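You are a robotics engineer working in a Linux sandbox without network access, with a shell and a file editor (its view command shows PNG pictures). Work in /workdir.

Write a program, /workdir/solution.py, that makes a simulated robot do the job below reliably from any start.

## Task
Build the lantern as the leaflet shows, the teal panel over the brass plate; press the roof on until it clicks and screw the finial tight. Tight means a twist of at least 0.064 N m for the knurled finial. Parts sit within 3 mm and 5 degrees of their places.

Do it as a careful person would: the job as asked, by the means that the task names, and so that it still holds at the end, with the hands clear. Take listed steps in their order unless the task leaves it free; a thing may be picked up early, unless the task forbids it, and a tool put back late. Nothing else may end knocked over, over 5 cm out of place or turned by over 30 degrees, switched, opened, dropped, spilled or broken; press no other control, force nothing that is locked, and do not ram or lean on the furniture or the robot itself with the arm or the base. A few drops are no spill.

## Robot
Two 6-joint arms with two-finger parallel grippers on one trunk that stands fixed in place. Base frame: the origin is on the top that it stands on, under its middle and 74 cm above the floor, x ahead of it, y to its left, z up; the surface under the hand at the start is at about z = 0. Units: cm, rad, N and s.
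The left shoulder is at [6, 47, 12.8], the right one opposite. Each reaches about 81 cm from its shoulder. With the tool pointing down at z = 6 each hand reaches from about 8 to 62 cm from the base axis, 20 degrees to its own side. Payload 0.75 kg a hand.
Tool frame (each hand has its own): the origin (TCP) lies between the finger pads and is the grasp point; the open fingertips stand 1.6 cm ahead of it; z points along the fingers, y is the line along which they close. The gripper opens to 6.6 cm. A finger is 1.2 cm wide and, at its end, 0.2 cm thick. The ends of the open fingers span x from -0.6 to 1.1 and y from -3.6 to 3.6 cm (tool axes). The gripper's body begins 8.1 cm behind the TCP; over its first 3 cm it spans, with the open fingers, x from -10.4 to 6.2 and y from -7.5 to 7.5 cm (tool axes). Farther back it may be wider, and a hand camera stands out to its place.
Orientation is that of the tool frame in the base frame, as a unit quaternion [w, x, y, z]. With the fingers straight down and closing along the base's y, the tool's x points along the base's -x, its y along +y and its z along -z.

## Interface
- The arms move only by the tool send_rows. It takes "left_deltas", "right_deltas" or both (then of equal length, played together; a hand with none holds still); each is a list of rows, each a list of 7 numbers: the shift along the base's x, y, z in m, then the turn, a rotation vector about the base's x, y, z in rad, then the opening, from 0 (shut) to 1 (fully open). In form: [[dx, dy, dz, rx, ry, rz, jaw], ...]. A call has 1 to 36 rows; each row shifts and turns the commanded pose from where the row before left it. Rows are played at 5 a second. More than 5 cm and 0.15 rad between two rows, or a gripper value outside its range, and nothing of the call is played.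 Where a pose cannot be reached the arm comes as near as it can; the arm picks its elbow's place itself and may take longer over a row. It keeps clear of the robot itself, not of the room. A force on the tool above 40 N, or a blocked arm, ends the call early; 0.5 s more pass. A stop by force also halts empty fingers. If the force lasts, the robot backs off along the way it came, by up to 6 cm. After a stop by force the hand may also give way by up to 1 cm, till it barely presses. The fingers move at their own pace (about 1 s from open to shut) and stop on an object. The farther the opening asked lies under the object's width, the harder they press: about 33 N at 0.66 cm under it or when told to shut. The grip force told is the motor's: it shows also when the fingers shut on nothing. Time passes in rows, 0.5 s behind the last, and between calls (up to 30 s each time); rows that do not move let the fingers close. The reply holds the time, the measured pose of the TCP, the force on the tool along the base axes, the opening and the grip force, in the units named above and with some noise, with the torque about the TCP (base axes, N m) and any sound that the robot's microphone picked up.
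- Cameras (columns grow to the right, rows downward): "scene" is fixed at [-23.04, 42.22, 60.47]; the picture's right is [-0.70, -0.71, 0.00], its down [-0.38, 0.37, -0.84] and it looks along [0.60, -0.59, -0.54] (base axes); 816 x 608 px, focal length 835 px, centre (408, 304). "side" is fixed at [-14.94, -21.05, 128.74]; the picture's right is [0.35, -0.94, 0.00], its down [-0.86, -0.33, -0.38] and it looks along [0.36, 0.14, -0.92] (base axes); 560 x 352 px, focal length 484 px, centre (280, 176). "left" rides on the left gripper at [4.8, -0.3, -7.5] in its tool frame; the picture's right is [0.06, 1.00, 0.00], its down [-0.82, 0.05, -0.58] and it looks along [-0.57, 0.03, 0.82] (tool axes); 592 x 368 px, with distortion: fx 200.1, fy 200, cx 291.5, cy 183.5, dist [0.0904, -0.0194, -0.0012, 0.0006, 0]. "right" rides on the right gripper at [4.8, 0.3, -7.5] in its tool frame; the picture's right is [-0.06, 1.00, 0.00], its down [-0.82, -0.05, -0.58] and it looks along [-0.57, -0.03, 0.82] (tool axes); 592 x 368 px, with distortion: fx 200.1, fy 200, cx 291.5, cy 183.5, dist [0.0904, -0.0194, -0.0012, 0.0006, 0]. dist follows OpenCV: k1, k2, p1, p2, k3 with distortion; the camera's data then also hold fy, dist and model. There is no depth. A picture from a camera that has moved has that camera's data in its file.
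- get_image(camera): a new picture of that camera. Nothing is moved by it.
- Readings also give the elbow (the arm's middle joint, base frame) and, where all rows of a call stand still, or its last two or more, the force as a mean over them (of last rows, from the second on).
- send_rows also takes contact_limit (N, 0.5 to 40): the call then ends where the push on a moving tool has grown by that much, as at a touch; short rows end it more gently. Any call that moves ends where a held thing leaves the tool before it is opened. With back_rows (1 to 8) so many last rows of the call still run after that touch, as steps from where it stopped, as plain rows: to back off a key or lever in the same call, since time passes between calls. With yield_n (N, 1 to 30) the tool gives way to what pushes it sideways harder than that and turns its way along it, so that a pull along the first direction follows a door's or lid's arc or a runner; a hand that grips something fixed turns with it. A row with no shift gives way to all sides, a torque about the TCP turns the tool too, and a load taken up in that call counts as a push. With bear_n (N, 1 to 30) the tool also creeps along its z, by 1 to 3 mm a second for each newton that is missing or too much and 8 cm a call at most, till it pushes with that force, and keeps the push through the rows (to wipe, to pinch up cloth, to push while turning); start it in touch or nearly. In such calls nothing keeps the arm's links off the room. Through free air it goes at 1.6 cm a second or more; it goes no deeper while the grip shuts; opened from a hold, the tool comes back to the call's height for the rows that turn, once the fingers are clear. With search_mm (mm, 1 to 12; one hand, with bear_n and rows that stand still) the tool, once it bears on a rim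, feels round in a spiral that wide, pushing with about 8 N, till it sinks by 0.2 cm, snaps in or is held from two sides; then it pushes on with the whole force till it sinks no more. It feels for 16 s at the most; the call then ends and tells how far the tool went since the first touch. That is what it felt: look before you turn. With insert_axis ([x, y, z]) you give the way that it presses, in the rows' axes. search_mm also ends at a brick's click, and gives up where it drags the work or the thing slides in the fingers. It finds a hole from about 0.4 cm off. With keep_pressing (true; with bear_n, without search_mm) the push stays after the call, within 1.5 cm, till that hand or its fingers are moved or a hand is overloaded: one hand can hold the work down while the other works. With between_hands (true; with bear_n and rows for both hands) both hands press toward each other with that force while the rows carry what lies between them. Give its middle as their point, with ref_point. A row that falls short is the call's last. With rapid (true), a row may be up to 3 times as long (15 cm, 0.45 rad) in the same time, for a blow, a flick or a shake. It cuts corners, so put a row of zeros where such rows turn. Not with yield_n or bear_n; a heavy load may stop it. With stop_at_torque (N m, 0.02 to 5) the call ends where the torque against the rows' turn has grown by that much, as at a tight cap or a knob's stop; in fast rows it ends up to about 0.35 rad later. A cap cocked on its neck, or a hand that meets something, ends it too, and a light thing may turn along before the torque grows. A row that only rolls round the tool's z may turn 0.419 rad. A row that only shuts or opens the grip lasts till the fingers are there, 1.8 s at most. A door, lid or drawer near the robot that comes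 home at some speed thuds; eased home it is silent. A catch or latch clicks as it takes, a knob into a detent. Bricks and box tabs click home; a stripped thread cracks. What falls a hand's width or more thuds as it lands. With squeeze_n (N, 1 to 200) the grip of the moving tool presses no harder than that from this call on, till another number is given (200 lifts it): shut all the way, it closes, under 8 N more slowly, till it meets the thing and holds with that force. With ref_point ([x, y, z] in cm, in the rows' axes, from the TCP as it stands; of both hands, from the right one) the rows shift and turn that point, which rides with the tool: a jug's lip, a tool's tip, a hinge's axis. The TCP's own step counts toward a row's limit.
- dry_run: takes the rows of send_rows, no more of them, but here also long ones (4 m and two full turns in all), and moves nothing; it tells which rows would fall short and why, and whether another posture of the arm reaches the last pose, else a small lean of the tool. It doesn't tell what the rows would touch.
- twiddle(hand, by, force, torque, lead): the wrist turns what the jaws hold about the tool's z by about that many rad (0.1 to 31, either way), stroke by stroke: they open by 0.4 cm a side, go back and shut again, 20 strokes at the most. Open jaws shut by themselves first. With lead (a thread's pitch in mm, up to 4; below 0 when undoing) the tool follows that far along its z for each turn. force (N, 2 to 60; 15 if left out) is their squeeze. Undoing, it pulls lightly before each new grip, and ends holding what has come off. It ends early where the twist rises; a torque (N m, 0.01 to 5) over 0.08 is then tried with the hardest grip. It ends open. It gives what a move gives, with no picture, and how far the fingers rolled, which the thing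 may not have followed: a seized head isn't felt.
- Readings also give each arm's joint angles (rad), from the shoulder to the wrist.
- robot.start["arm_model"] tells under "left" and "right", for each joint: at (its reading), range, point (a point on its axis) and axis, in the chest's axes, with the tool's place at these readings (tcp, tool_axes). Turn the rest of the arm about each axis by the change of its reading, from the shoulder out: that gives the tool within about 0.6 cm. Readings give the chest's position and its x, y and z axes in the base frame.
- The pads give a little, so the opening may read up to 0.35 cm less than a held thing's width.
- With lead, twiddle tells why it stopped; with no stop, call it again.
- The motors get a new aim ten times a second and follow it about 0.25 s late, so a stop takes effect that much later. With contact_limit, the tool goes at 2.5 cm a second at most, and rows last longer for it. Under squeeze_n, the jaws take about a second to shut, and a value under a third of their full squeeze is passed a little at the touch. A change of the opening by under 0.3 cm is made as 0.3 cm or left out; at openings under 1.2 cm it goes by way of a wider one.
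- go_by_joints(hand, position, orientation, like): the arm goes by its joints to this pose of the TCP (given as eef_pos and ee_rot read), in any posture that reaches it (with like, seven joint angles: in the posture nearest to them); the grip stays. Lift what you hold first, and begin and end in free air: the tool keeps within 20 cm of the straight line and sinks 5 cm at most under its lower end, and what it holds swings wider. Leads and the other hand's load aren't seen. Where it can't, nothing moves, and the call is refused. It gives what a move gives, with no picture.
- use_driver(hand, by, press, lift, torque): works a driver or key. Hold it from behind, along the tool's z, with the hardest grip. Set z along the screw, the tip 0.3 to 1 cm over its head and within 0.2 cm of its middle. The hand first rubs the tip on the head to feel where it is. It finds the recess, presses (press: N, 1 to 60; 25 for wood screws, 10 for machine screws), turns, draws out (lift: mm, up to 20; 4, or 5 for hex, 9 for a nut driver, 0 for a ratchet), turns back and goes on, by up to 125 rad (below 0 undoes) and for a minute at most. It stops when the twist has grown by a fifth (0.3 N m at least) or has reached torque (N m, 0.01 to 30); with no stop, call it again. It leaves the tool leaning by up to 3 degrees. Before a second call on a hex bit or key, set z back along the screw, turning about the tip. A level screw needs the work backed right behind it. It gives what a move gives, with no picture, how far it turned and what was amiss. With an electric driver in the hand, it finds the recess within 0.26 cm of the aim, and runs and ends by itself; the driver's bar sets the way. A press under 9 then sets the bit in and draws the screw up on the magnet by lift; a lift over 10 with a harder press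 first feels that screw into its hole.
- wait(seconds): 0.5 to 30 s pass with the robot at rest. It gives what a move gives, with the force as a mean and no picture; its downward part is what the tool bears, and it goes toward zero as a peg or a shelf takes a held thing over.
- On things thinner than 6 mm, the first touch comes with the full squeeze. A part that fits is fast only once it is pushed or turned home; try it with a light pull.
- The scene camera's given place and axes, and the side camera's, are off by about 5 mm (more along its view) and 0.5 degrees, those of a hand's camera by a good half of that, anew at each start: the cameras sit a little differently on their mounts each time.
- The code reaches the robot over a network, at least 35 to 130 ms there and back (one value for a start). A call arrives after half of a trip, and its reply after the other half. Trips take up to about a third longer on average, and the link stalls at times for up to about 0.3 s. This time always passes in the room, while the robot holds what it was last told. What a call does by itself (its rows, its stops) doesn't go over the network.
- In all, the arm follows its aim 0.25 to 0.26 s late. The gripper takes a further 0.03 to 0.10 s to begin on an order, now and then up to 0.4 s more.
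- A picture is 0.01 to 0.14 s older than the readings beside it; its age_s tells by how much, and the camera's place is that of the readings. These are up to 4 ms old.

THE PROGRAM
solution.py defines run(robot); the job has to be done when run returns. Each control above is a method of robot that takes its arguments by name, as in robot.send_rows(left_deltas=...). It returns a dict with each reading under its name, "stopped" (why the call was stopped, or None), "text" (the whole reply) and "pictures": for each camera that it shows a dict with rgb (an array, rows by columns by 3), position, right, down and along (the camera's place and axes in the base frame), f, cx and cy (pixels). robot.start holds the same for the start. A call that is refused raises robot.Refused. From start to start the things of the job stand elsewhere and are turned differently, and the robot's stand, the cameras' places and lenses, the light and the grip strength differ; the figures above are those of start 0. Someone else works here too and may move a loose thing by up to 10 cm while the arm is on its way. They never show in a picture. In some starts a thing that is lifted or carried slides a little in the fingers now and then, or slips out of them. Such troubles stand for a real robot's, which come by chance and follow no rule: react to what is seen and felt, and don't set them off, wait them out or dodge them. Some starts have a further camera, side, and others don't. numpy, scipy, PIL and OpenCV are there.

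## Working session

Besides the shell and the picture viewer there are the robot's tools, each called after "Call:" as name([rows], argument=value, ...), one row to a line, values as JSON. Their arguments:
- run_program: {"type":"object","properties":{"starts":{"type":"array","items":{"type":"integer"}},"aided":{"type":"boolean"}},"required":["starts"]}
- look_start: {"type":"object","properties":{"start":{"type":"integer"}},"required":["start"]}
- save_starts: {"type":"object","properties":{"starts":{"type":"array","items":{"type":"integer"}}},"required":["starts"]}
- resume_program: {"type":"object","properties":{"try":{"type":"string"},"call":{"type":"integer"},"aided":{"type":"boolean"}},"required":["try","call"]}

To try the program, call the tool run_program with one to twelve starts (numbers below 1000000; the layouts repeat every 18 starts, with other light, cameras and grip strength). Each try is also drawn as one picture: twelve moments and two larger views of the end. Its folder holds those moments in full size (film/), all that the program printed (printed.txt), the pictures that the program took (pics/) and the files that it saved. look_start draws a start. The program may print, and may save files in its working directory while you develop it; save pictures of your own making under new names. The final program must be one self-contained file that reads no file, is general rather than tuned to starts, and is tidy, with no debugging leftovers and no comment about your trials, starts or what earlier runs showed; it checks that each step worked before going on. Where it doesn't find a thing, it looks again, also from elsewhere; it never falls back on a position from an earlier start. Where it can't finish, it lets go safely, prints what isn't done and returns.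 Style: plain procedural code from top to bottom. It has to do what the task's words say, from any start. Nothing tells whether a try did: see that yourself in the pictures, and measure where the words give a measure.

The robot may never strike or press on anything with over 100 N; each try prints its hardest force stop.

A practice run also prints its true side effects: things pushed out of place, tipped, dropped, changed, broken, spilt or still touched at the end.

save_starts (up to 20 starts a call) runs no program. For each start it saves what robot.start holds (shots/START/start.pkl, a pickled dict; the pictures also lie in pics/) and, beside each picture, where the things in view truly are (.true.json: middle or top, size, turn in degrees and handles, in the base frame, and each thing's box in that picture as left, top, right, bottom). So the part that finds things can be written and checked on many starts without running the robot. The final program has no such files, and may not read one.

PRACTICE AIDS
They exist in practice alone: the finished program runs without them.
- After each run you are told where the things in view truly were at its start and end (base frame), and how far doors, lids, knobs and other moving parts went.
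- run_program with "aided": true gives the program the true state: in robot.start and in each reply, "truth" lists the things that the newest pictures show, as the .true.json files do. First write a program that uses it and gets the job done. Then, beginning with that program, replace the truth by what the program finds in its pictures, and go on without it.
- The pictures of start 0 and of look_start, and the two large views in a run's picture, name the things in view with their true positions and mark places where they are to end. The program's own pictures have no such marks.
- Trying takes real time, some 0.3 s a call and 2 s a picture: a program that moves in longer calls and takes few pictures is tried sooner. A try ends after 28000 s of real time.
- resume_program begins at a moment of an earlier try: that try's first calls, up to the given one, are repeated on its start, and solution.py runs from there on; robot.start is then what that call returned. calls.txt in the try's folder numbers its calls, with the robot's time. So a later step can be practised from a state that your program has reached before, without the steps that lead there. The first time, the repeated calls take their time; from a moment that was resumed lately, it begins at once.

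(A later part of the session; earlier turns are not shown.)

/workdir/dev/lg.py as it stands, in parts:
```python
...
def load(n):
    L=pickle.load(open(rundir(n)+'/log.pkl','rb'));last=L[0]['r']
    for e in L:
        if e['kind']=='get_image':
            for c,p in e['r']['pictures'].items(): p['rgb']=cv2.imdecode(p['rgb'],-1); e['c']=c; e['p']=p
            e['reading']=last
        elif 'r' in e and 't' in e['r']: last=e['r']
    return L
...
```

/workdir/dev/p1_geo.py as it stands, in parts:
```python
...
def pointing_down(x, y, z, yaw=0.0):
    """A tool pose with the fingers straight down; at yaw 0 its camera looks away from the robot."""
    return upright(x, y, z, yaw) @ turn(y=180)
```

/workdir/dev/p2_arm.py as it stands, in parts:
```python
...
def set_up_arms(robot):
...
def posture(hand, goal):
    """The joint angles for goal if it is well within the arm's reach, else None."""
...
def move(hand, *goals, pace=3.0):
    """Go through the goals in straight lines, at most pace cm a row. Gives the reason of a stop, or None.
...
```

```bash
cd /workdir; cat dev/p1_geo.py dev/p2_arm.py dev/e6.py dev/logger.py dev/lg.py
```

```text
import cv2
import numpy as np
from scipy.ndimage import gaussian_filter1d, maximum_filter
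from scipy.spatial import ConvexHull
from scipy.spatial.transform import Rotation

inv = np.linalg.inv
norm = np.linalg.norm


class Trouble(Exception):
    """A step that can't be finished."""


# ---------------------------------------------------------------- poses (4 x 4, cm)

def pose(position=(0, 0, 0), rotation=np.eye(3)):
    T = np.eye(4)
    T[:3, :3], T[:3, 3] = rotation, position
    return T


def shift(x=0.0, y=0.0, z=0.0):
    return pose((x, y, z))


def turn(x=0.0, y=0.0, z=0.0):
    """A pure turn by a rotation vector in degrees."""
    return pose(rotation=Rotation.from_rotvec([x, y, z], degrees=True).as_matrix())


def step(d):
    """The pose of a shift d[:3] and a rotation vector d[3:6]."""
    return pose(d[:3], Rotation.from_rotvec(d[3:6]).as_matrix())


def gap(A, B):
    """Shift and rotation vector from A to B, in A's axes."""
    D = inv(A) @ B
    return np.r_[D[:3, 3], Rotation.from_matrix(D[:3, :3]).as_rotvec()]


def world_gap(A, B):
    """Shift and rotation vector from A to B, in the base's axes."""
    return np.r_[B[:3, 3] - A[:3, 3], Rotation.from_matrix(B[:3, :3] @ A[:3, :3].T).as_rotvec()]


def apply(T, points):
    return np.asarray(points, float) @ T[:3, :3].T + T[:3, 3]


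def unit(v):
    return v / np.maximum(norm(v, axis=-1, keepdims=True), 1e-9)


def wrap(angle, period=360.0):
    return (angle + period / 2) % period - period / 2


def yaw_of(T):
    return np.degrees(np.arctan2(T[1, 0], T[0, 0]))


def tilt_of(T):
    return np.degrees(np.arccos(np.clip(T[2, 2], -1, 1)))


def upright(x, y, z, yaw=0.0):
    return shift(x, y, z) @ turn(z=yaw)


def pointing_down(x, y, z, yaw=0.0):
    """A tool pose with the fingers straight down; at yaw 0 its camera looks away from the robot."""
    return upright(x, y, z, yaw) @ turn(y=180)


# ---------------------------------------------------------------- the arms

JOINTS = [0, 1, 3, 4, 5, 6]
SLACK = np.array([1.5, 13.0, 6.0, 3.0, 3.0, 2.0]) / 1000    # how far each joint trails its aim, rad
FULL_OPENING = 6.6
NOW = {}        # the robot and its latest readings
ARM = {}        # for each hand: its kinematics, calibration and load


def set_up_arms(robot):
    NOW.clear()
    NOW.update(robot=robot, reading=robot.start)
    chest = pose(robot.start["chest position"], Rotation.from_matrix(np.array(robot.start["chest axes"]).T).as_matrix())
    for hand in ("left", "right"):
        model = robot.start["arm_model"][hand]
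        ARM[hand] = dict(
            at=np.array(model["at"])[JOINTS], range=np.array(model["range"])[JOINTS],
            points=apply(chest, np.array(model["point"])[JOINTS]),
            axes=unit(np.array(model["axis"])[JOINTS] @ chest[:3, :3].T),
            tool=chest @ pose(model["tcp"], Rotation.from_matrix(np.array(model["tool_axes"]).T).as_matrix()),
            offset=np.zeros(6), doubt=np.diag(np.radians([0.5, 1.5, 1.5, 1.5, 1.5, 0.5]) ** 2),
            opening=robot.start[hand + "_width"], load=None)


def forward(hand, q):
    """The tool's pose at the joint angles q, and its Jacobian."""
    arm, T, axes, points = ARM[hand], np.eye(4), [], []
    for axis, point, angle in zip(arm["axes"], arm["points"], q - arm["at"]):
        axes.append(T[:3, :3] @ axis)
        points.append(apply(T, point))
        R = cv2.Rodrigues(axis * angle)[0]
        T = T @ pose(point - R @ point, R)
    T = T @ arm["tool"]
    return T, np.vstack([np.cross(axes, T[:3, 3] - np.array(points)).T, np.transpose(axes)])


def inverse(hand, goal, q):
    """The joint angles near q that put the tool at goal, or None."""
    q = q.copy()
    for _ in range(40):
        T, jacobian = forward(hand, q)
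        error = world_gap(T, goal)
        if abs(error).max() < 1e-4:
            return q
        change = np.linalg.lstsq(jacobian, error, rcond=None)[0]
        q += change * min(1.0, 0.3 / max(abs(change[:5]).max(), 1e-9))
    return None


def joints(hand):
    """The true joint angles: the readings with the offsets that the pictures have shown."""
    return np.array(NOW["reading"][hand + "_joint angles"])[JOINTS] + ARM[hand]["offset"]


def tool(hand):
    return forward(hand, joints(hand))[0]


def posture(hand, goal):
    """The joint angles for goal if it is well within the arm's reach, else None."""
    arm, seed = ARM[hand], joints(hand)
    seed[1:5] = 0.2, 1.2, 0.0, 1.7
    seed[5] += np.sign(arm["axes"][5][2]) * np.radians(wrap(yaw_of(goal) - yaw_of(forward(hand, seed)[0])))
    q = inverse(hand, goal, seed)
    if q is None:
        return None
    q[5] = wrap(q[5], 2 * np.pi)
    read = q - arm["offset"]
    inside = (read > arm["range"][:, 0] + 0.08).all() and (read < arm["range"][:, 1] - 0.08).all()
    return q if inside and q[2] > 0.3 else None


def send(hand, steps, **options):
    """Play rows of [shift in cm, rotation vector] with the hand's present opening."""
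    jaw = min(1.0, ARM[hand]["opening"] / FULL_OPENING)
    rows = [[*(float(v) / 100 for v in s[:3]), *(float(v) for v in s[3:]), jaw] for s in steps]
    for first in range(0, len(rows), 36):
        NOW["reading"] = NOW["robot"].send_rows(**{hand + "_deltas": rows[first:first + 36]}, **options)
        if NOW["reading"]["stopped"]:
            break
    return NOW["reading"]["stopped"]


def move(hand, *goals, pace=3.0):
    """Go through the goals in straight lines, at most pace cm a row. Gives the reason of a stop, or None.

    Each joint is aimed ahead by its slack while it turns, and eased back at the end.
    """
    path = [joints(hand)]
    for goal in goals:
        first, last = path[-1], posture(hand, goal)
        if last is None:
            raise Trouble(f"the {hand} arm doesn't reach {np.round(goal[:3, 3], 1)}")
        start = forward(hand, first)[0]
        way = goal[:3, 3] - start[:3, 3]
        angle = max(norm(world_gap(start, goal)[3:]), abs(last[5] - first[5]) - abs(last[0] - first[0]))
        count = int(np.ceil(max(norm(way) / pace, angle / 0.1, 1)))
        for s in np.arange(1, count + 1) / count:
            q = first + s * (last - first)
            straight = inverse(hand, pose(start[:3, 3] + s * way, forward(hand, q)[0][:3, :3]), q)
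            path.append(q if straight is None else straight)
    aims, lead, anchor = [path[0]], np.zeros(6), path[0]
    for q in path[1:]:
        moving = abs(q - anchor) > 0.0007
        lead = np.where(moving, np.sign(q - anchor) * SLACK, lead)
        anchor = np.where(moving, q, anchor)
        aims.append(q + lead)
    aims += [aims[-1], path[-1]]
    poses = [forward(hand, q - ARM[hand]["offset"])[0] for q in aims]
    steps = []
    for A, B in zip(poses, poses[1:]):
        whole = world_gap(A, B)
        parts = int(max(norm(whole[:3]) / 4.9, norm(whole[3:]) / 0.148)) + 1
        steps += [whole / parts] * parts
    return send(hand, steps)


def settle(hand, goal, within=0.08, tries=4, pace=3.0):
    """Go to goal and correct what the readings show to be left."""
    for _ in range(tries):
        stopped = move(hand, goal, pace=pace)
        error = world_gap(tool(hand), goal)
        if stopped or (norm(error[:2]) < within and abs(error[2]) < 2 * within and norm(error[3:]) < within / 10):
            break
    return stopped


def set_opening(hand, opening, **options):
    """Open or shut the fingers; gives the width that they come to."""
    ARM[hand]["opening"] = opening
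    send(hand, [np.zeros(6)] * 2, **options)
    return NOW["reading"][hand + "_width"]


def run(robot):
    set_up_arms(robot)
    T={t['name']:t for t in robot.start['truth']}
    def th(n): return [t for k,t in T.items() if n in k][0]
    def go(h,x,y,z,yaw,pic=True,n=1):
        g=pointing_down(x,y,z,yaw)
        if posture(h,g) is None: print('unreachable',h,x,y,z); return
        out=[]
        for i in range(n):
            move(h,g); e=world_gap(g,tool(h)); out.append('%5.2f %5.2f %5.2f %4.1f'%(*e[:3],np.degrees(norm(e[3:]))))
        print(h[0],' | '.join(out))
        if pic: robot.get_image(camera=h)
    f=th('frame')['centre']
    go('right',24,-32,24,0,False)
    go('left',30,8,22,0)
    go('left',f[0]-2,f[1]+6,13,0,n=3)
    go('left',f[0]-4,f[1]+8,16,-90)
    p=th('panel tray')['centre']
    go('left',35,22,22,-90)
    for nm in('brown','gold'):
        c=th(nm+' lantern');go('left',*c['centre'][:2],12.5,c['yaw'],n=3)
    go('left',24,32,24,0,False)
    robot.get_image(camera='scene')
    go('right',30,-8,22,0)
    go('right',f[0]-1,f[1]-3,14,45,n=3)
    go('right',32,-28,22,0)
    for nm,z in(('roof',9),('candle',10),('finial',9)):
        c=th(nm);go('right',*c['centre'][:2],z+4,0,False);go('right',*c['centre'][:2],z,0,n=2);go('right',*c['centre'][:2],z+4,0,False)


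# ---- practice logger (not part of the final program)
import pickle as _pk, time as _tm, traceback as _tb
LOG = []
def note(**k):
    LOG.append(dict(kind='note', **k))
class _Logged:
    def __init__(s, r):
        s._r = r; s.start = r.start; s.Refused = r.Refused; s.n = 0
        LOG.append(dict(kind='start', r=r.start))
    def __getattr__(s, name):
        def call(**k):
            r = getattr(s._r, name)(**k); s.n += 1
            rr = dict(r)
            if name == 'get_image':
                rr['pictures'] = {c: {**p, 'rgb': cv2.imencode('.png', p['rgb'])[1]} for c, p in r['pictures'].items()}
            LOG.append(dict(kind=name, args=k, r=rr, n=s.n, arm={h: {a: np.copy(b) if isinstance(b, np.ndarray) else b for a, b in ARM[h].items() if a in ('offset', 'mount', 'opening')} for h in ARM}))
            if r.get('stopped'): print('   [call %d %s stopped: %s]' % (s.n, name, r['stopped']))
            for l in r['text'].split('\n'):
                if name != 'get_image' and not l.startswith(('left', 'right', 't:', 'chest')): print('   [call %d: %s]' % (s.n, l))
            return r
        return call
_run = run
def run(robot):
    t0 = _tm.time()
    try:
        _run(_Logged(robot))
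    except Exception:
        _tb.print_exc(file=__import__('sys').stdout)
    finally:
        print('real %.0f s, cpu %.0f s' % (_tm.time() - t0, _tm.process_time()))
        _pk.dump(LOG, open('log.pkl', 'wb'))
# helpers to load practice logs
import pickle,glob,sys,types,numpy as np,cv2
np.set_printoptions(precision=2,suppress=True,linewidth=220)
def rundir(n): 
    return sorted(glob.glob('/workdir/runs/*'))[n] if n<0 else glob.glob('/workdir/runs/%03d_*'%n)[0]
def load(n):
    L=pickle.load(open(rundir(n)+'/log.pkl','rb'));last=L[0]['r']
    for e in L:
        if e['kind']=='get_image':
            for c,p in e['r']['pictures'].items(): p['rgb']=cv2.imdecode(p['rgb'],-1); e['c']=c; e['p']=p
            e['reading']=last
        elif 'r' in e and 't' in e['r']: last=e['r']
    return L
class Fake:
    def __init__(s,start): s.start=start
def src(*names):
    return ''.join(open('/workdir/dev/'+n).read() for n in names)
def grid(ims,cols,out):
    h=max(i.shape[0] for i in ims);w=max(i.shape[1] for i in ims)
    M=np.zeros((h*((len(ims)+cols-1)//cols),w*cols,3),np.uint8)
    for k,i in enumerate(ims): M[k//cols*h:k//cols*h+i.shape[0],k%cols*w:k%cols*w+i.shape[1]]=i if i.ndim==3 else i[...,None]
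    cv2.imwrite(out,M[...,::-1])
```

```bash
cd /workdir; cat dev/vis0.py tmp/b1.py tmp/c1.py tmp/mont.py; cat shots/0/*.true.json 2>/dev/null | head -100; ls -R shots/0
```

```text
import numpy as np, cv2
from scipy.spatial import ConvexHull
from scipy.spatial.transform import Rotation
from scipy.ndimage import gaussian_filter1d

def pose(position=(0,0,0), rotation=np.eye(3)):
    T=np.eye(4); T[:3,:3]=rotation; T[:3,3]=position; return T
def turn(x=0,y=0,z=0):
    return Rotation.from_rotvec([x,y,z],degrees=True).as_matrix()
def step(d):
    return pose(d[:3],Rotation.from_rotvec(d[3:]).as_matrix())
def gap(A,B):
    D=np.linalg.solve(A,B); return np.r_[D[:3,3],Rotation.from_matrix(D[:3,:3]).as_rotvec()]
def apply(T,P): return P@T[:3,:3].T+T[:3,3]
inv=np.linalg.inv
def unit(v): return v/np.linalg.norm(v,axis=-1,keepdims=True)
def cam_pose(p):
    return pose(p['position'],Rotation.from_matrix(np.array([p['right'],p['down'],p['along']]).T).as_matrix())
def project(p,P):
    z=np.maximum(P[...,2],0.5); x=P[...,0]/z; y=P[...,1]/z
    k1,k2,p1,p2,k3=p.get('dist',np.zeros(5))
    r2=x*x+y*y; s=np.minimum(r2,3.0); g=1+s*(k1+s*(k2+s*k3))
    return np.stack([p['f']*(x*g+2*p1*x*y+p2*(r2+2*x*x))+p['cx'],p.get('fy',p['f'])*(y*g+p1*(r2+2*y*y)+2*p2*x*y)+p['cy']],-1)
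def rays(p,uv):
    uv=np.asarray(uv,float); f=np.array([p['f'],p.get('fy',p['f'])])
    d=np.concatenate([(uv-[p['cx'],p['cy']])/f,np.ones(uv.shape[:-1]+(1,))],-1)
    for _ in range(8): d[...,:2]+=0.9*(uv-project(p,d))/f
    return d
def box(x0,x1,y0,y1,z0,z1):
    return np.array([[x,y,z] for x in(x0,x1) for y in(y0,y1) for z in(z0,z1)],float)
def solid(V,spacing=0.25):
    H=ConvexHull(V); P=[];T=[];N=[]
    for i,(tri,nb) in enumerate(zip(H.simplices,H.neighbors)):
        for k,j in enumerate(nb):
            if j>i and H.equations[i,:3]@H.equations[j,:3]<0.9999:
                a,b=V[np.delete(tri,k)]; n=max(1,int(round(np.linalg.norm(b-a)/spacing)))
                for s in (np.arange(n)+0.5)/n:
                    P.append(a+s*(b-a));T.append(unit(b-a));N.append([H.equations[i,:3],H.equations[j,:3]])
    return dict(planes=np.unique(np.round(H.equations,5),axis=0),P=np.array(P),T=np.array(T),N=np.array(N))
def entry(planes,o,D):
    den=D@planes[:,:3].T; num=-(planes[:,:3]@o+planes[:,3])
    t=num/np.where(abs(den)<1e-9,1e-9,den)
    t0=np.where(den<0,t,-np.inf).max(-1); t1=np.where(den>=0,t,np.inf).min(-1)
    return np.where((t0<t1)&(t1>0),t0,np.inf)
def sample(img,uv):
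    uv=uv.astype(np.float32)
    return cv2.remap(img,uv[...,0],uv[...,1],cv2.INTER_LINEAR,borderMode=cv2.BORDER_REPLICATE)
import sys;sys.path.insert(0,'dev')
from vis0 import *
import pickle
np.set_printoptions(precision=3,suppress=True,linewidth=200)
dims=dict(b=4.4,hb=1.2,po=4.1,pi=2.6,H=9.6,R=2.25,r=0.2,zr=1.3,bias=0.0,rb=0.0)
def model(d):
    S=[solid(box(-d['b'],d['b'],-d['b'],d['b'],0,d['hb']))]
    for sx in(-1,1):
        for sy in(-1,1): S.append(solid(box(sx*d['pi'],sx*d['po'],sy*d['pi'],sy*d['po'],d['hb'],d['H'])))
    return S
def fingers(p):
    m=np.zeros((368,592),np.uint8)
    cv2.fillPoly(m,[np.array([[0,178],[234,130],[242,165],[175,368],[0,368]]),np.array([[592,160],[356,122],[350,160],[430,368],[592,368]])],1)
    return m
def contour(p,X,S,d):
    o=inv(X)[:3,3]
    P=np.vstack([s['P'] for s in S]);T=np.vstack([s['T'] for s in S]);N=np.vstack([s['N'] for s in S])
    f=np.einsum('nkj,nj->nk',N,o-P); k=f[:,0]*f[:,1]<0
    top=(abs(P[:,2]-d['H'])<1e-6); k&=~(top&(abs(P[:,:2]).max(1)<d['po']-1e-6))
    k&=~((abs(P[:,2]-d['hb'])<1e-6)&(abs(P[:,:2]).max(1)<d['b']-1e-6))
    k&=~((P[:,2]>d['H']-0.4)&~top&(abs(P[:,:2]).min(1)<d['pi']+1e-6))
    P,T,N=P[k],T[k],N[k]
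    n=unit(np.cross(T,P-o)); n*=np.sign((n*N.sum(1)).sum(1))[:,None]
    dist=np.linalg.norm(P-o,axis=1,keepdims=True)
    k=np.ones(len(P),bool)
    for e in(0.3,2,4):
        D=P+n*dist*e/p['f']-o
        for s in S:k&=np.isinf(entry(s['planes'],o,D))
    P,T,n=P[k],T[k],n[k]
    dP={}
    for nm in('b','po','pi'):
        dP[nm]=np.c_[np.sign(P[:,:2])*(abs(abs(P[:,:2])-d[nm])<1e-6),np.zeros(len(P))]
    for nm in('hb','H'): dP[nm]=np.c_[np.zeros((len(P),2)),abs(P[:,2]-d[nm])<1e-6]
    a=np.arange(40)*np.pi/20; rad=np.c_[np.cos(a),np.sin(a),0*a]; rad=np.vstack([rad,rad]);C=rad*d['R']+[0,0,d['zr']]; Tr=np.cross([0,0,1],rad)
    nr=unit(np.cross(Tr,C-o))*np.repeat([1,-1],40)[:,None]; Pr=C+nr*d['r']
    k=np.ones(80,bool)
    for e in(-0.3,0,0.3):
        for s in S[1:]:k&=np.isinf(entry(s['planes'],o,Pr+nr*e-o))
    m=k.sum();n0=len(P)
    for nm in dP:dP[nm]=np.vstack([dP[nm],np.zeros((m,3))])
    dP['R']=np.vstack([np.zeros((n0,3)),rad[k]]);dP['r']=np.vstack([np.zeros((n0,3)),nr[k]]);dP['zr']=np.vstack([np.zeros((n0,3)),np.tile([0,0,1],(m,1))])
    return np.vstack([P,Pr[k]]),np.vstack([T,Tr[k]]),np.vstack([n,nr[k]]),np.r_[np.ones(n0),-np.ones(m)],dP
def measure(p,X,S,d,Rg):
    P,T,n,pol,dP=contour(p,X,S,d)
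    uv=project(p,apply(X,P)); t=unit(project(p,apply(X,P+T*0.01))-uv); m=t[:,::-1]*[1,-1]
    m*=np.sign(((project(p,apply(X,P+n*0.01))-uv)*m).sum(1))[:,None]
    k=(uv[:,0]>4)&(uv[:,0]<588)&(uv[:,1]>4)&(uv[:,1]<364)&(apply(X,P)[:,2]>1)
    k&=sample(p['mask'],uv[None])[0]==0
    P,uv,m,t,pol=P[k],uv[k],m[k],t[k],pol[k];dP={a:b[k] for a,b in dP.items()}
    s=np.arange(-Rg-3,Rg+3.01,0.25)
    prof=sum(sample(p['L'],uv[:,None]+s[None,:,None]*m[:,None]+e*t[:,None]) for e in(-1,0,1))/3
    g=gaussian_filter1d(prof,3,axis=1,order=1)*4*pol[:,None]
    sc=g*np.exp(-0.5*(s/Rg)**2)*(abs(s)<=Rg)
    i=sc.argmax(1); ar=np.arange(len(i))
    for _ in range(4): i=np.clip(i+(g[ar,i+1]>g[ar,i])-1*(g[ar,i-1]>g[ar,i]),1,len(s)-2)
    a,b,c=g[ar,i-1],g[ar,i],g[ar,i+1]
    r=s[i]+0.25*np.clip(0.5*(a-c)/np.minimum(a-2*b+c,-1e-6),-1,1)
    w=np.clip(b/15,0,1)**2
    Jm=np.stack([((project(p,apply(X@step(e*1e-4),P))-uv)*m).sum(1)/1e-4 for e in np.eye(6)],1)
    Jd={a:((project(p,apply(X,P+b*1e-3))-uv)*m).sum(1)/1e-3 for a,b in dP.items()}
    Jd['bias']=1.0*(pol>0);Jd['rb']=1.0*(pol<0)
    r=r-d['bias']*(pol>0)-d['rb']*(pol<0)
    return r,w,Jm,Jd,uv,m
def fit(p,X,S,d,sched):
    for Rg in sched:
        r,w,Jm,_,uv,m=measure(p,X,S,d,Rg)
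        dl=np.zeros(6)
        for it in range(6):
            e=r-Jm@dl; W=w/(1+(e/max(0.4,Rg*0.5*0.6**it))**2)
            dl=np.linalg.solve(Jm.T@(Jm*W[:,None])+np.diag([.1,.1,.1,50,50,50])*Rg**2,Jm.T@(W*r))
        X=X@step(dl)
    return X,(abs(e)<0.7).mean(),len(e)
if __name__=='__main__':
    V=[]
    for f in ['runs/004_start9','runs/005_start10']:
        L=pickle.load(open(f+'/log.pkl','rb'))
        for e in L:
            if e['kind']=='pic' and e['c']==('right' if '004' in f else 'left') and e['r'][e['c']+'_width']>6:
                p=e['pic'];p['L']=p['rgb'].astype(np.float32)@np.float32([.45,.45,.1]);p['mask']=fingers(p)
                t=[t for t in e['truth'] if 'frame' in t['name']]
                if not t:continue
                W=pose([*t[0]['centre'][:2],0],turn(z=t[0]['yaw']))
                V.append(dict(p=p,W=W,X=inv(cam_pose(p))@W,r=e['r'],c=e['c']))
    S=model(dims)
    for v in V:
        v['X'],v['q'],v['n']=fit(v['p'],v['X'],S,dims,[16,16,12,8,6,4,3,2,2])
        print(v['c'],round(v['q'],2),v['n'])
    names=['hb','po','pi','H','R','r','zr','bias','rb']
    for it in range(5):
        H=np.eye(len(names))*1e-3;g=np.zeros(len(names))
        for v in V:
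            if v['q']<0.5 or v['n']<150:continue
            r,w,Jm,Jd,_,_=measure(v['p'],v['X'],S,dims,2); W=w/(1+(r/0.4)**2)
            A=np.c_[Jm,np.stack([Jd[n] for n in names],1)]; M=A.T@(A*W[:,None]); b=A.T@(W*r)
            K=M[6:,:6]@inv(M[:6,:6]); H+=M[6:,6:]-K@M[:6,6:]; g+=b[6:]-K@b[:6]
        for n,x in zip(names,np.linalg.solve(H,g)):dims[n]+=x
        S=model(dims)
        for v in V: v['X'],v['q'],v['n']=fit(v['p'],v['X'],S,dims,[3,2,2])
        print({k:round(float(x),3) for k,x in dims.items()})
    print(np.sqrt(np.diag(inv(H)))*0.3)
    for v in V:
        Ct=v['W']@inv(v['X']);Cr=cam_pose(v['p'])
        print(v['c'],round(v['q'],2),v['n'],Ct[:3,3]-Cr[:3,3],np.degrees(Rotation.from_matrix(Ct[:3,:3]@Cr[:3,:3].T).as_rotvec()))
    pickle.dump((V,dims),open('tmp/V.pkl','wb'))
import sys;sys.path.insert(0,'dev');sys.path.insert(0,'tmp')
from vis0 import *
import pickle
from scipy.optimize import least_squares
np.set_printoptions(precision=3,suppress=True,linewidth=200)
def tool(r,h):
    q=r[h+'_ee_rot'];return pose(r[h+'_eef_pos'],Rotation.from_quat([*q[1:],q[0]]).as_matrix())
V=[]
for s in range(18):
    d=pickle.load(open(f'shots/{s}/start.pkl','rb'))
    for h in('left','right'):
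        V.append(dict(p=d['pictures'][h],w=d[h+'_width'],M=inv(tool(d,h))@cam_pose(d['pictures'][h]),h=h,key=(s,h)))
L=pickle.load(open('runs/004_start9/log.pkl','rb'))
for e in L[-14:]:
    if e['kind']=='pic' and e['c']=='right' and e['r']['right_width']>1:V.append(dict(p=e['pic'],w=e['r']['right_width'],M=V[19]['M'],h='right',key=(9,'right')))
for h in('left','right'):print(np.mean([v['M'] for v in V if v['h']==h],0),np.std([v['M'] for v in V if v['h']==h],0).max())
# segments: ridge (outer near), tip edge, inner far
def segs(g,w,sd):
    x0,x1,z,a1,t1,a2,t2,y0=g
    A=np.array([x1,w/2+y0,z]);Ao=A+[0,0.2,0];B=np.array([x0,w/2+y0,z])
    R=Ao+[a1,t1,-2];I=B+[-a2,t2,-2]
    P=[];T=[]
    for a,b,n,lo,hi in[(R,Ao,14,0,0.9),(A,B,6,0.2,0.8),(B,I,14,0.1,1)]:
        for s in np.linspace(lo,hi,n):P.append(a+s*(b-a));T.append(unit(b-a))
    return np.array(P)*[1,sd,1],np.array(T)*[1,sd,1]
def meas(v,g,X,Rg):
    p=v['p'];out=[]
    Lm=p['rgb'].astype(np.float32)@np.float32([.4,.4,.2])
    for sd in(-1,1):
        P,T=segs(g,v['w'],sd)
        uv=project(p,apply(X,P));t=unit(project(p,apply(X,P+T*.01))-uv);m=t[:,::-1]*[1,-1]*-sd
        s=np.arange(-Rg-3,Rg+3.01,0.25)
        prof=sum(sample(Lm,uv[:,None]+s[None,:,None]*m[:,None]+e*t[:,None]) for e in(-1,0,1))/3
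        gr=gaussian_filter1d(prof,3,axis=1,order=1)*4
        sc=gr*(abs(s)<=Rg)/(np.maximum.accumulate(prof,1)*0+np.roll(prof,10,1)+10)
        i=sc.argmax(1);ar=np.arange(len(i))
        for _ in range(4): i=np.clip(i+(gr[ar,i+1]>gr[ar,i])-1*(gr[ar,i-1]>gr[ar,i]),1,len(s)-2)
        a,b,c=gr[ar,i-1],gr[ar,i],gr[ar,i+1]
        r=s[i]+0.25*np.clip(0.5*(a-c)/np.minimum(a-2*b+c,-1e-6),-1,1)
        out.append((uv+r[:,None]*m,m,np.clip(b/12,0,1)))
    return [np.concatenate(x) for x in zip(*out)]
g=np.array([-0.6,0.6,1.6,0.45,0.9,0.45,0.1,0])
keys=sorted({v['key'] for v in V});D=np.zeros((len(keys),6))
def res(x,Ms):
    g=x[:8];D=x[8:].reshape(-1,6);o=[]
    for v,(uv,m,w) in zip(V,Ms):
        X=inv(v['M']@step(D[keys.index(v['key'])]))
        P=np.vstack([segs(g,v['w'],sd)[0] for sd in(-1,1)])
        o.append(((project(v['p'],apply(X,P))-uv)*m).sum(1)*w/0.3)
    return np.concatenate(o+[(D/[.17,.17,.17,.004,.004,.004]).ravel(),[g[7]/0.02,(g[0]+0.6)/.05,(g[1]-0.6)/.05,(g[2]-1.6)/0.05]])
for Rg in(12,8,4,2):
    Ms=[meas(v,g,inv(v['M']@step(D[keys.index(v['key'])])),Rg) for v in V]
    S=np.zeros((len(V)*68+D.size+4,8+D.size),bool);S[:,:8]=1
    for i,v in enumerate(V):k=keys.index(v['key']);S[i*68:i*68+68,8+6*k:14+6*k]=1
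    S[len(V)*68:-4,8:]=np.eye(D.size)
    r=least_squares(res,np.r_[g,D.ravel()],args=(Ms,),loss='soft_l1',f_scale=1.5,jac_sparsity=S,max_nfev=25,x_scale=np.r_[np.ones(8)*.1,np.tile([.1,.1,.1,.004,.004,.004],len(keys))])
    g=r.x[:8];D=r.x[8:].reshape(-1,6);print(g,np.median(abs(r.fun[:len(V)*68]))*0.3)
print(D.mean(0),D.std(0),abs(D).max(0))
print(np.median(r.fun[:len(V)*68].reshape(len(V),2,34),0)*.3)
import sys
from PIL import Image, ImageDraw
# usage: mont.py out cols scale files... (file may have :x0,y0,x1,y1 crop and :r for rot180)
o,cols,k=sys.argv[1],int(sys.argv[2]),float(sys.argv[3])
ims=[]
for f in sys.argv[4:]:
    p=f.split(':')
    im=Image.open(p[0]).convert('RGB')
    for q in p[1:]:
        if q=='r': im=im.rotate(180)
        elif q=='g': im=im.point(lambda v:int(255*(v/255)**0.6))
        else: im=im.crop(tuple(map(int,q.split(','))))
    im=im.resize((int(im.width*k),int(im.height*k)),Image.BICUBIC)
    ImageDraw.Draw(im).text((3,3),p[0].split('/')[-1],fill=(255,0,0))
    ims.append(im)
w=max(i.width for i in ims);h=max(i.height for i in ims)
M=Image.new('RGB',(w*cols,h*((len(ims)+cols-1)//cols)))
for i,im in enumerate(ims): M.paste(im,((i%cols)*w,(i//cols)*h))
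M.save(o)
shots/0:
pics
start.pkl

shots/0/pics:
000_left.json
000_left.png
000_left.true.json
000_right.json
000_right.png
000_right.true.json
000_scene.json
000_scene.png
000_scene.true.json
000_side.json
000_side.png
000_side.true.json
```

```bash
cd /workdir; cat shots/0/pics/000_scene.true.json | python -c "
import json,sys
d=json.load(sys.stdin)
for t in (d if isinstance(d,list) else d.get('things',d)): print(t)"; ls runs/008_start0/pics; python tmp/mont.py tmp/a.png 3 1 runs/008_start0/pics/*.png
```

```text
{'name': 'lantern frame', 'centre': [26.9, -8.7, 4.8], 'size': [8.8, 8.9, 9.6], 'yaw': 23.0, 'tilt': 0, 'foot_top_z': [0.0, 9.6], 'box': [372, 327, 475, 459]}
{'name': 'teal lantern panel', 'centre': [36.8, 16.6, 4.5], 'size': [5.9, 0.3, 7.9], 'yaw': -98.0, 'tilt': 2, 'foot_top_z': [0.6, 8.5], 'box': [131, 416, 199, 497]}
{'name': 'pink lantern panel', 'centre': [26.6, 18.0, 4.5], 'size': [5.9, 0.3, 7.9], 'yaw': -98.0, 'tilt': 2, 'foot_top_z': [0.6, 8.5], 'box': [177, 478, 249, 563]}
{'name': 'brown lantern panel', 'centre': [41.5, 15.9, 4.5], 'size': [5.9, 0.3, 7.9], 'yaw': -98.0, 'tilt': 2, 'foot_top_z': [0.6, 8.5], 'box': [114, 394, 178, 468]}
{'name': 'gold lantern panel', 'centre': [31.6, 17.3, 4.5], 'size': [5.9, 0.3, 7.9], 'yaw': -98.0, 'tilt': 2, 'foot_top_z': [0.6, 8.5], 'box': [154, 447, 223, 528]}
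{'name': 'battery candle', 'centre': [27.1, -28.5, 3.9], 'size': [3.8, 3.8, 6.7], 'yaw': -86.0, 'tilt': 0, 'foot_top_z': [0.6, 7.3], 'box': [521, 302, 555, 357]}
{'name': 'lantern roof', 'centre': [37.5, -34.9, 3.2], 'size': [9.0, 9.0, 5.2], 'yaw': -86.0, 'tilt': 0, 'foot_top_z': [0.6, 5.8], 'box': [459, 265, 552, 324]}
{'name': 'knurled finial', 'centre': [27.1, -37.5, 2.1], 'size': [2.2, 2.2, 3.1], 'yaw': -86.0, 'tilt': 0, 'foot_top_z': [0.6, 3.7], 'box': [571, 300, 589, 325]}
{'name': 'panel tray', 'centre': [34.2, 16.9, 0.9], 'size': [25.0, 25.0, 1.8], 'yaw': -98.0, 'tilt': 0, 'foot_top_z': [0.0, 1.8], 'box': [16, 391, 365, 608]}
{'name': 'lantern tray', 'centre': [32.9, -34.1, 0.6], 'size': [25.0, 25.0, 1.1], 'yaw': -86.0, 'tilt': 0, 'foot_top_z': [0.0, 1.1], 'box': [395, 248, 660, 400]}
{'name': 'fretwork lantern leaflet', 'centre': [59.8, -5.7, 13.3], 'size': [42.0, 19.3, 26.5], 'yaw': -90.0, 'tilt': 0, 'foot_top_z': [0.0, 26.5], 'box': [29, 80, 398, 420]}
{'name': 'pink t-shirt', 'centre': [31.5, 50.7, 2.2], 'corners': [[19.9, 45.1, 0.5], [33.3, 39.6, 1.5], [41.0, 51.1, 1.7], [28.4, 61.3, 1.0]], 'top_z': 6.5, 'own_corners': [[33.8, 45.7, 0.3], [30.9, 51.1, 0.2], [37.7, 54.0, 0.1], [20.0, 46.3, 0.2]], 'lies_open': 0.22, 'neck': [28.0, 55.2, 0.2]}
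000_left.json
000_left.png
000_right.json
000_right.png
000_scene.json
000_scene.png
000_side.json
000_side.png
003_left.json
003_left.png
008_left.json
008_left.png
011_left.json
011_left.png
013_left.json
013_left.png
018_left.json
018_left.png
023_left.json
023_left.png
026_scene.json
026_scene.png
028_right.json
028_right.png
033_right.json
033_right.png
036_right.json
036_right.png
041_right.json
041_right.png
047_right.json
047_right.png
053_right.json
053_right.png
```

View /workdir/tmp/a.png

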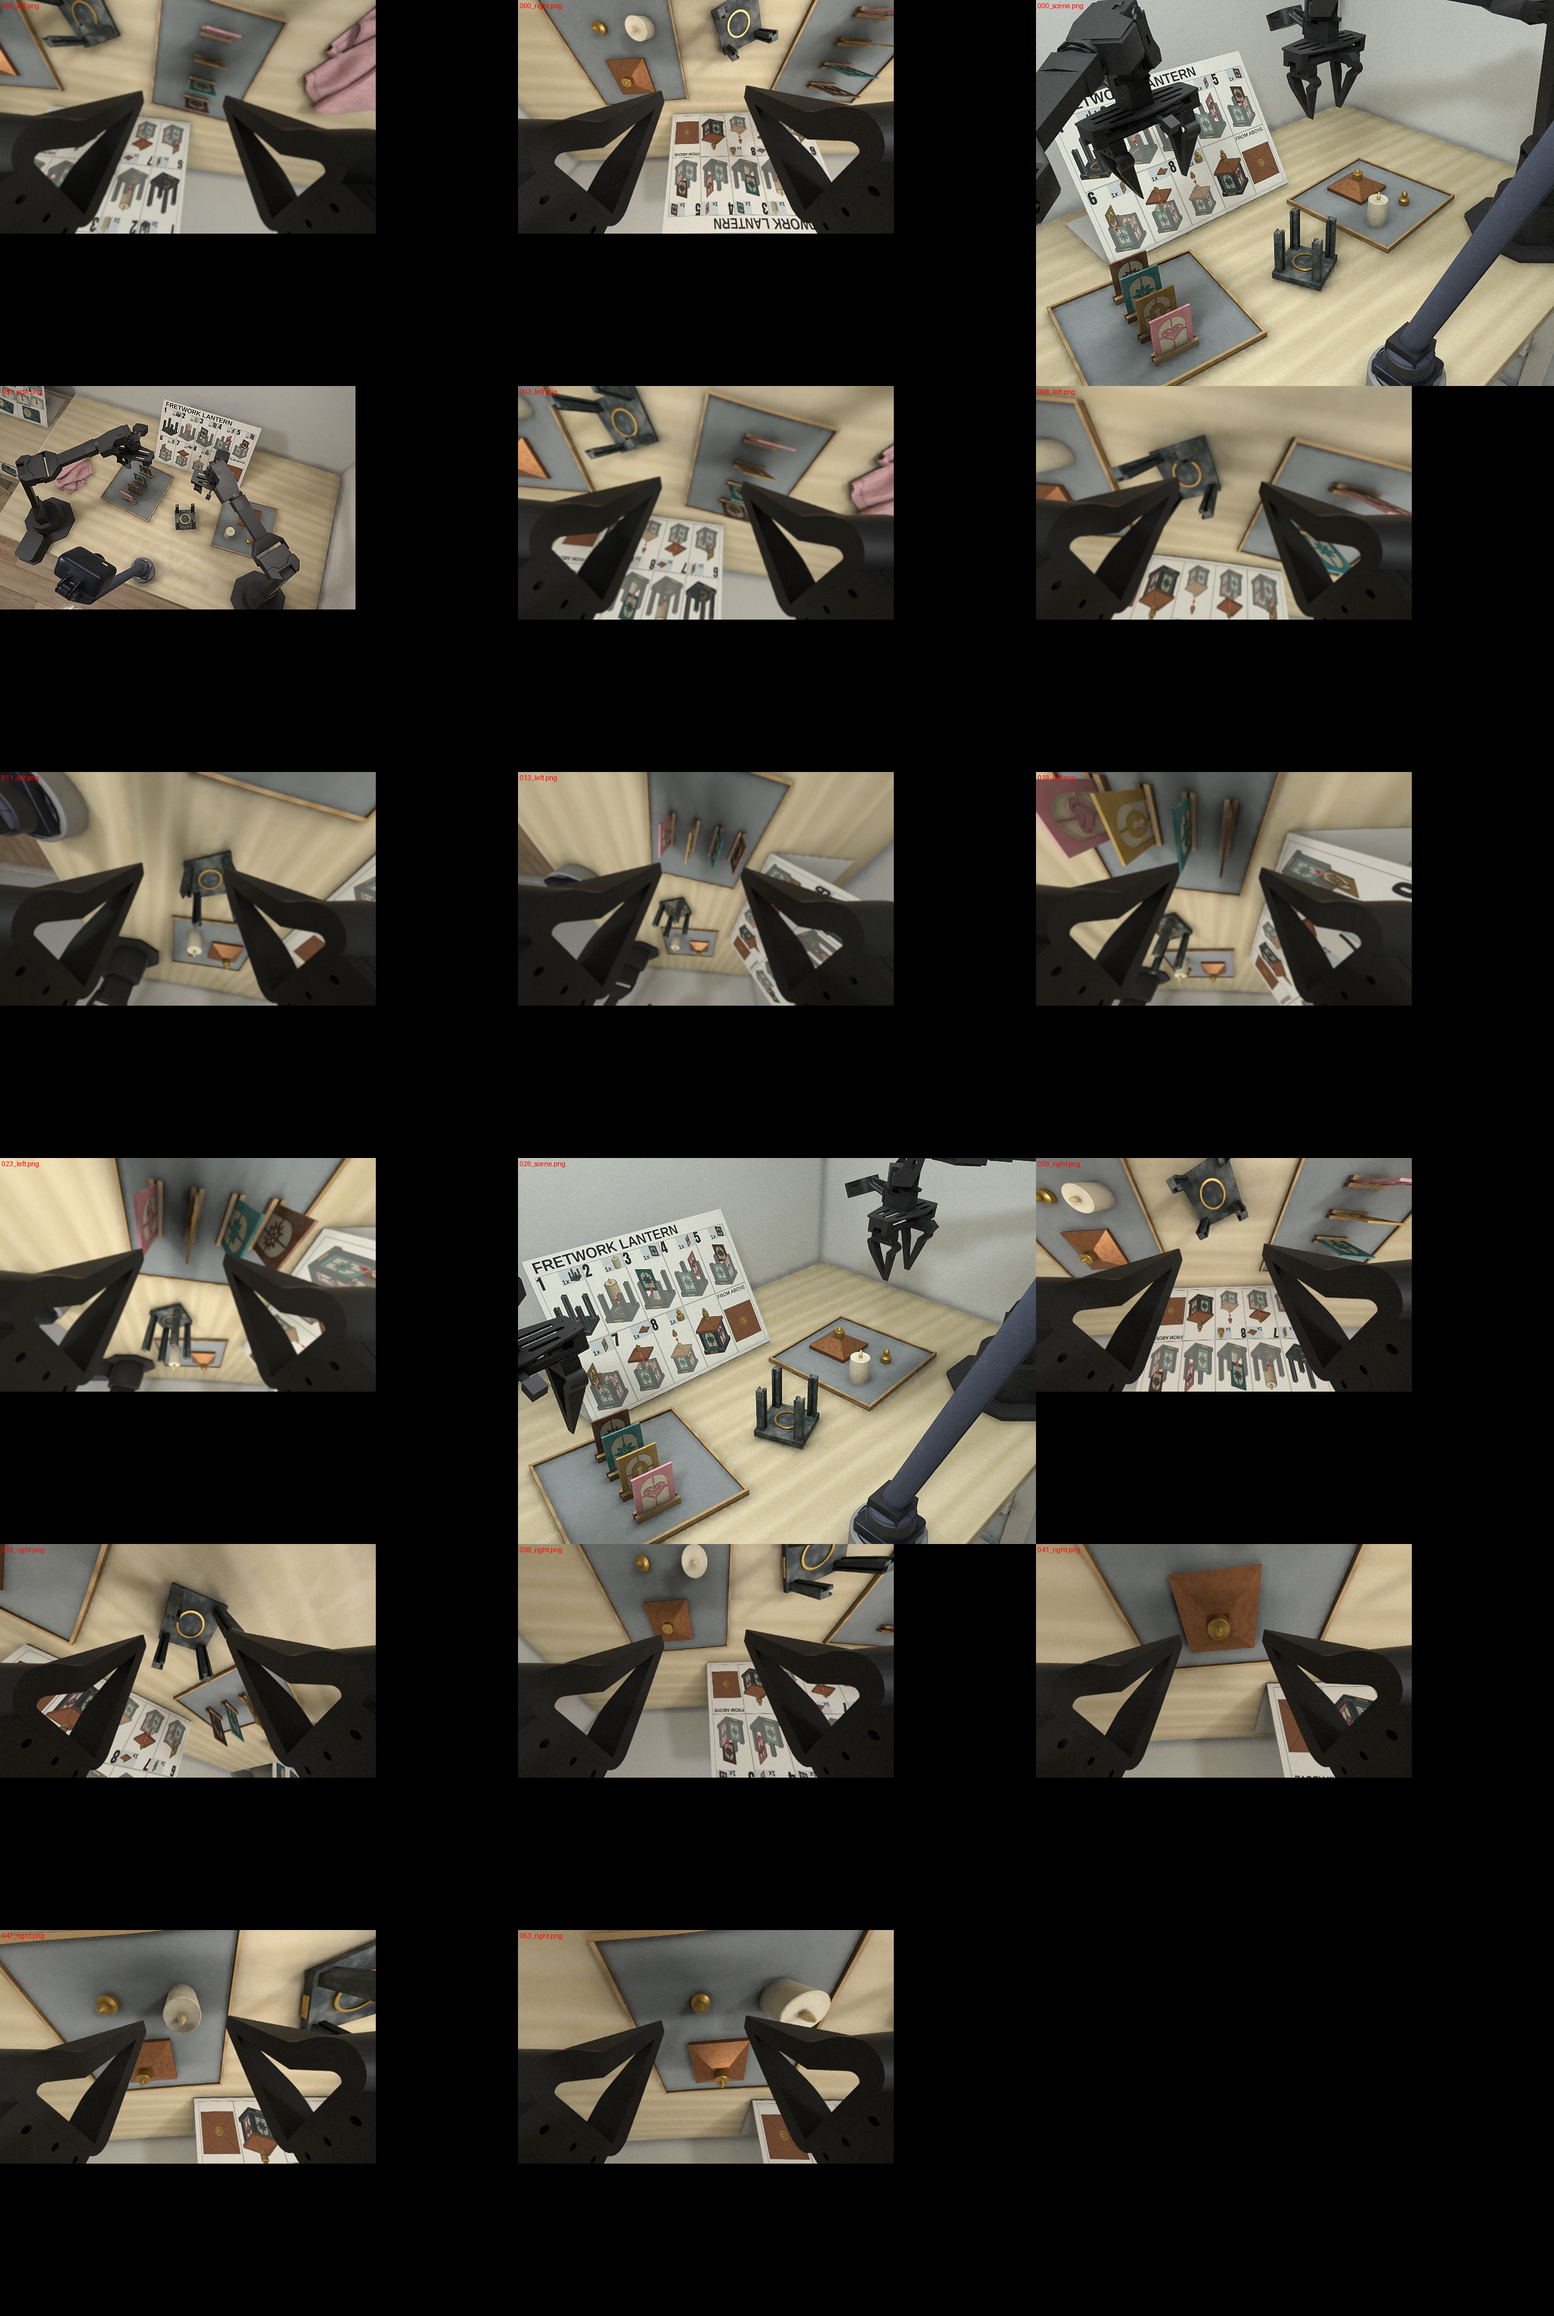

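View /workdir/start0/pics/000_scene.png

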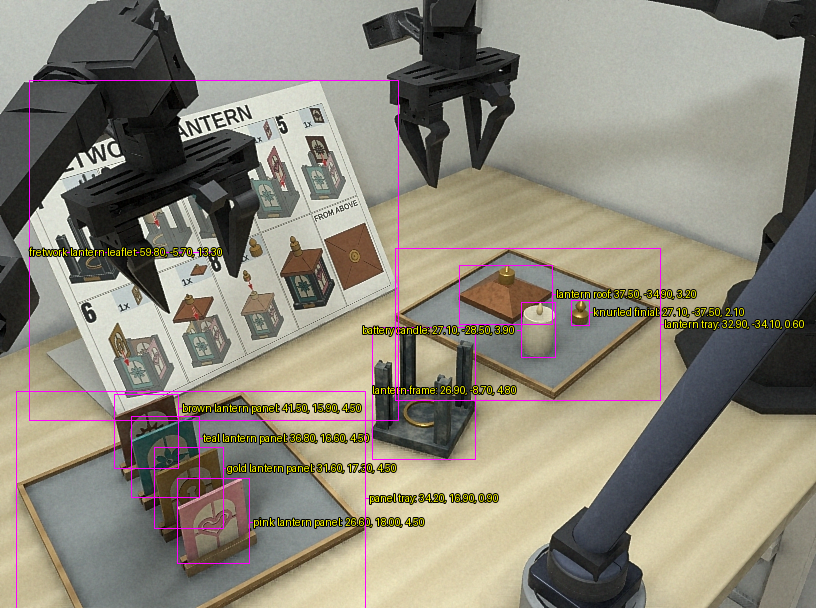

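```bash
cd /workdir; cat > dev/e7.py <<'EOF'
def run(robot):
    set_up_arms(robot)
    T={t['name']:t for t in robot.start['truth']}
    def th(n): return [t for k,t in T.items() if n in k][0]
    def go(h,x,y,z,yaw,pic=True,n=1):
        g=pointing_down(x,y,z,yaw)
        if posture(h,g) is None: return
        for i in range(n): move(h,g)
        if pic: robot.get_image(camera=h)
    f=th('frame')['centre']
    def tour(h,s):
        for z,yaw,back in((22,0,0),(13,0,0),(13,-45*s,0),(13,-90*s,0),(18,-90*s,3),(13,-135*s,0),(13,-180*s,0),(13,45*s,0)):
            a=np.radians(yaw)
            for off in(0,3,6):
                x,y=f[0]-(back-1.5)*np.cos(a),f[1]-(back-1.5)*np.sin(a)+off*s
                if posture(h,pointing_down(x,y,z,yaw)) is not None: go(h,x,y,z,yaw);break
    go('right',24,-34,26,0,False)
    go('left',28,16,30,0)
    tour('left',1)
    p=th('panel tray')['centre']
    go('left',24,p[1],16,-90,False)
    go('left',25,p[1]+3,18,-90)
    go('left',35,p[1]+3,22,-90)
    for nm in('brown','gold'):
        c=th(nm+' lantern');go('left',*c['centre'][:2],12.5,c['yaw'],n=2)
    go('left',24,34,26,0,False)
    go('right',28,-22,30,0)
    tour('right',-1)
    go('right',32,-28,20,0)
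    for nm,z in(('roof',9),('candle',10),('finial',6)):
        c=th(nm);go('right',*c['centre'][:2],13,0,False);go('right',*c['centre'][:2],z,0,n=2);go('right',*c['centre'][:2],13,0,False)
EOF
cat dev/p1_geo.py dev/p2_arm.py dev/e7.py dev/logger.py > solution.py
```

```text
(no output)
```

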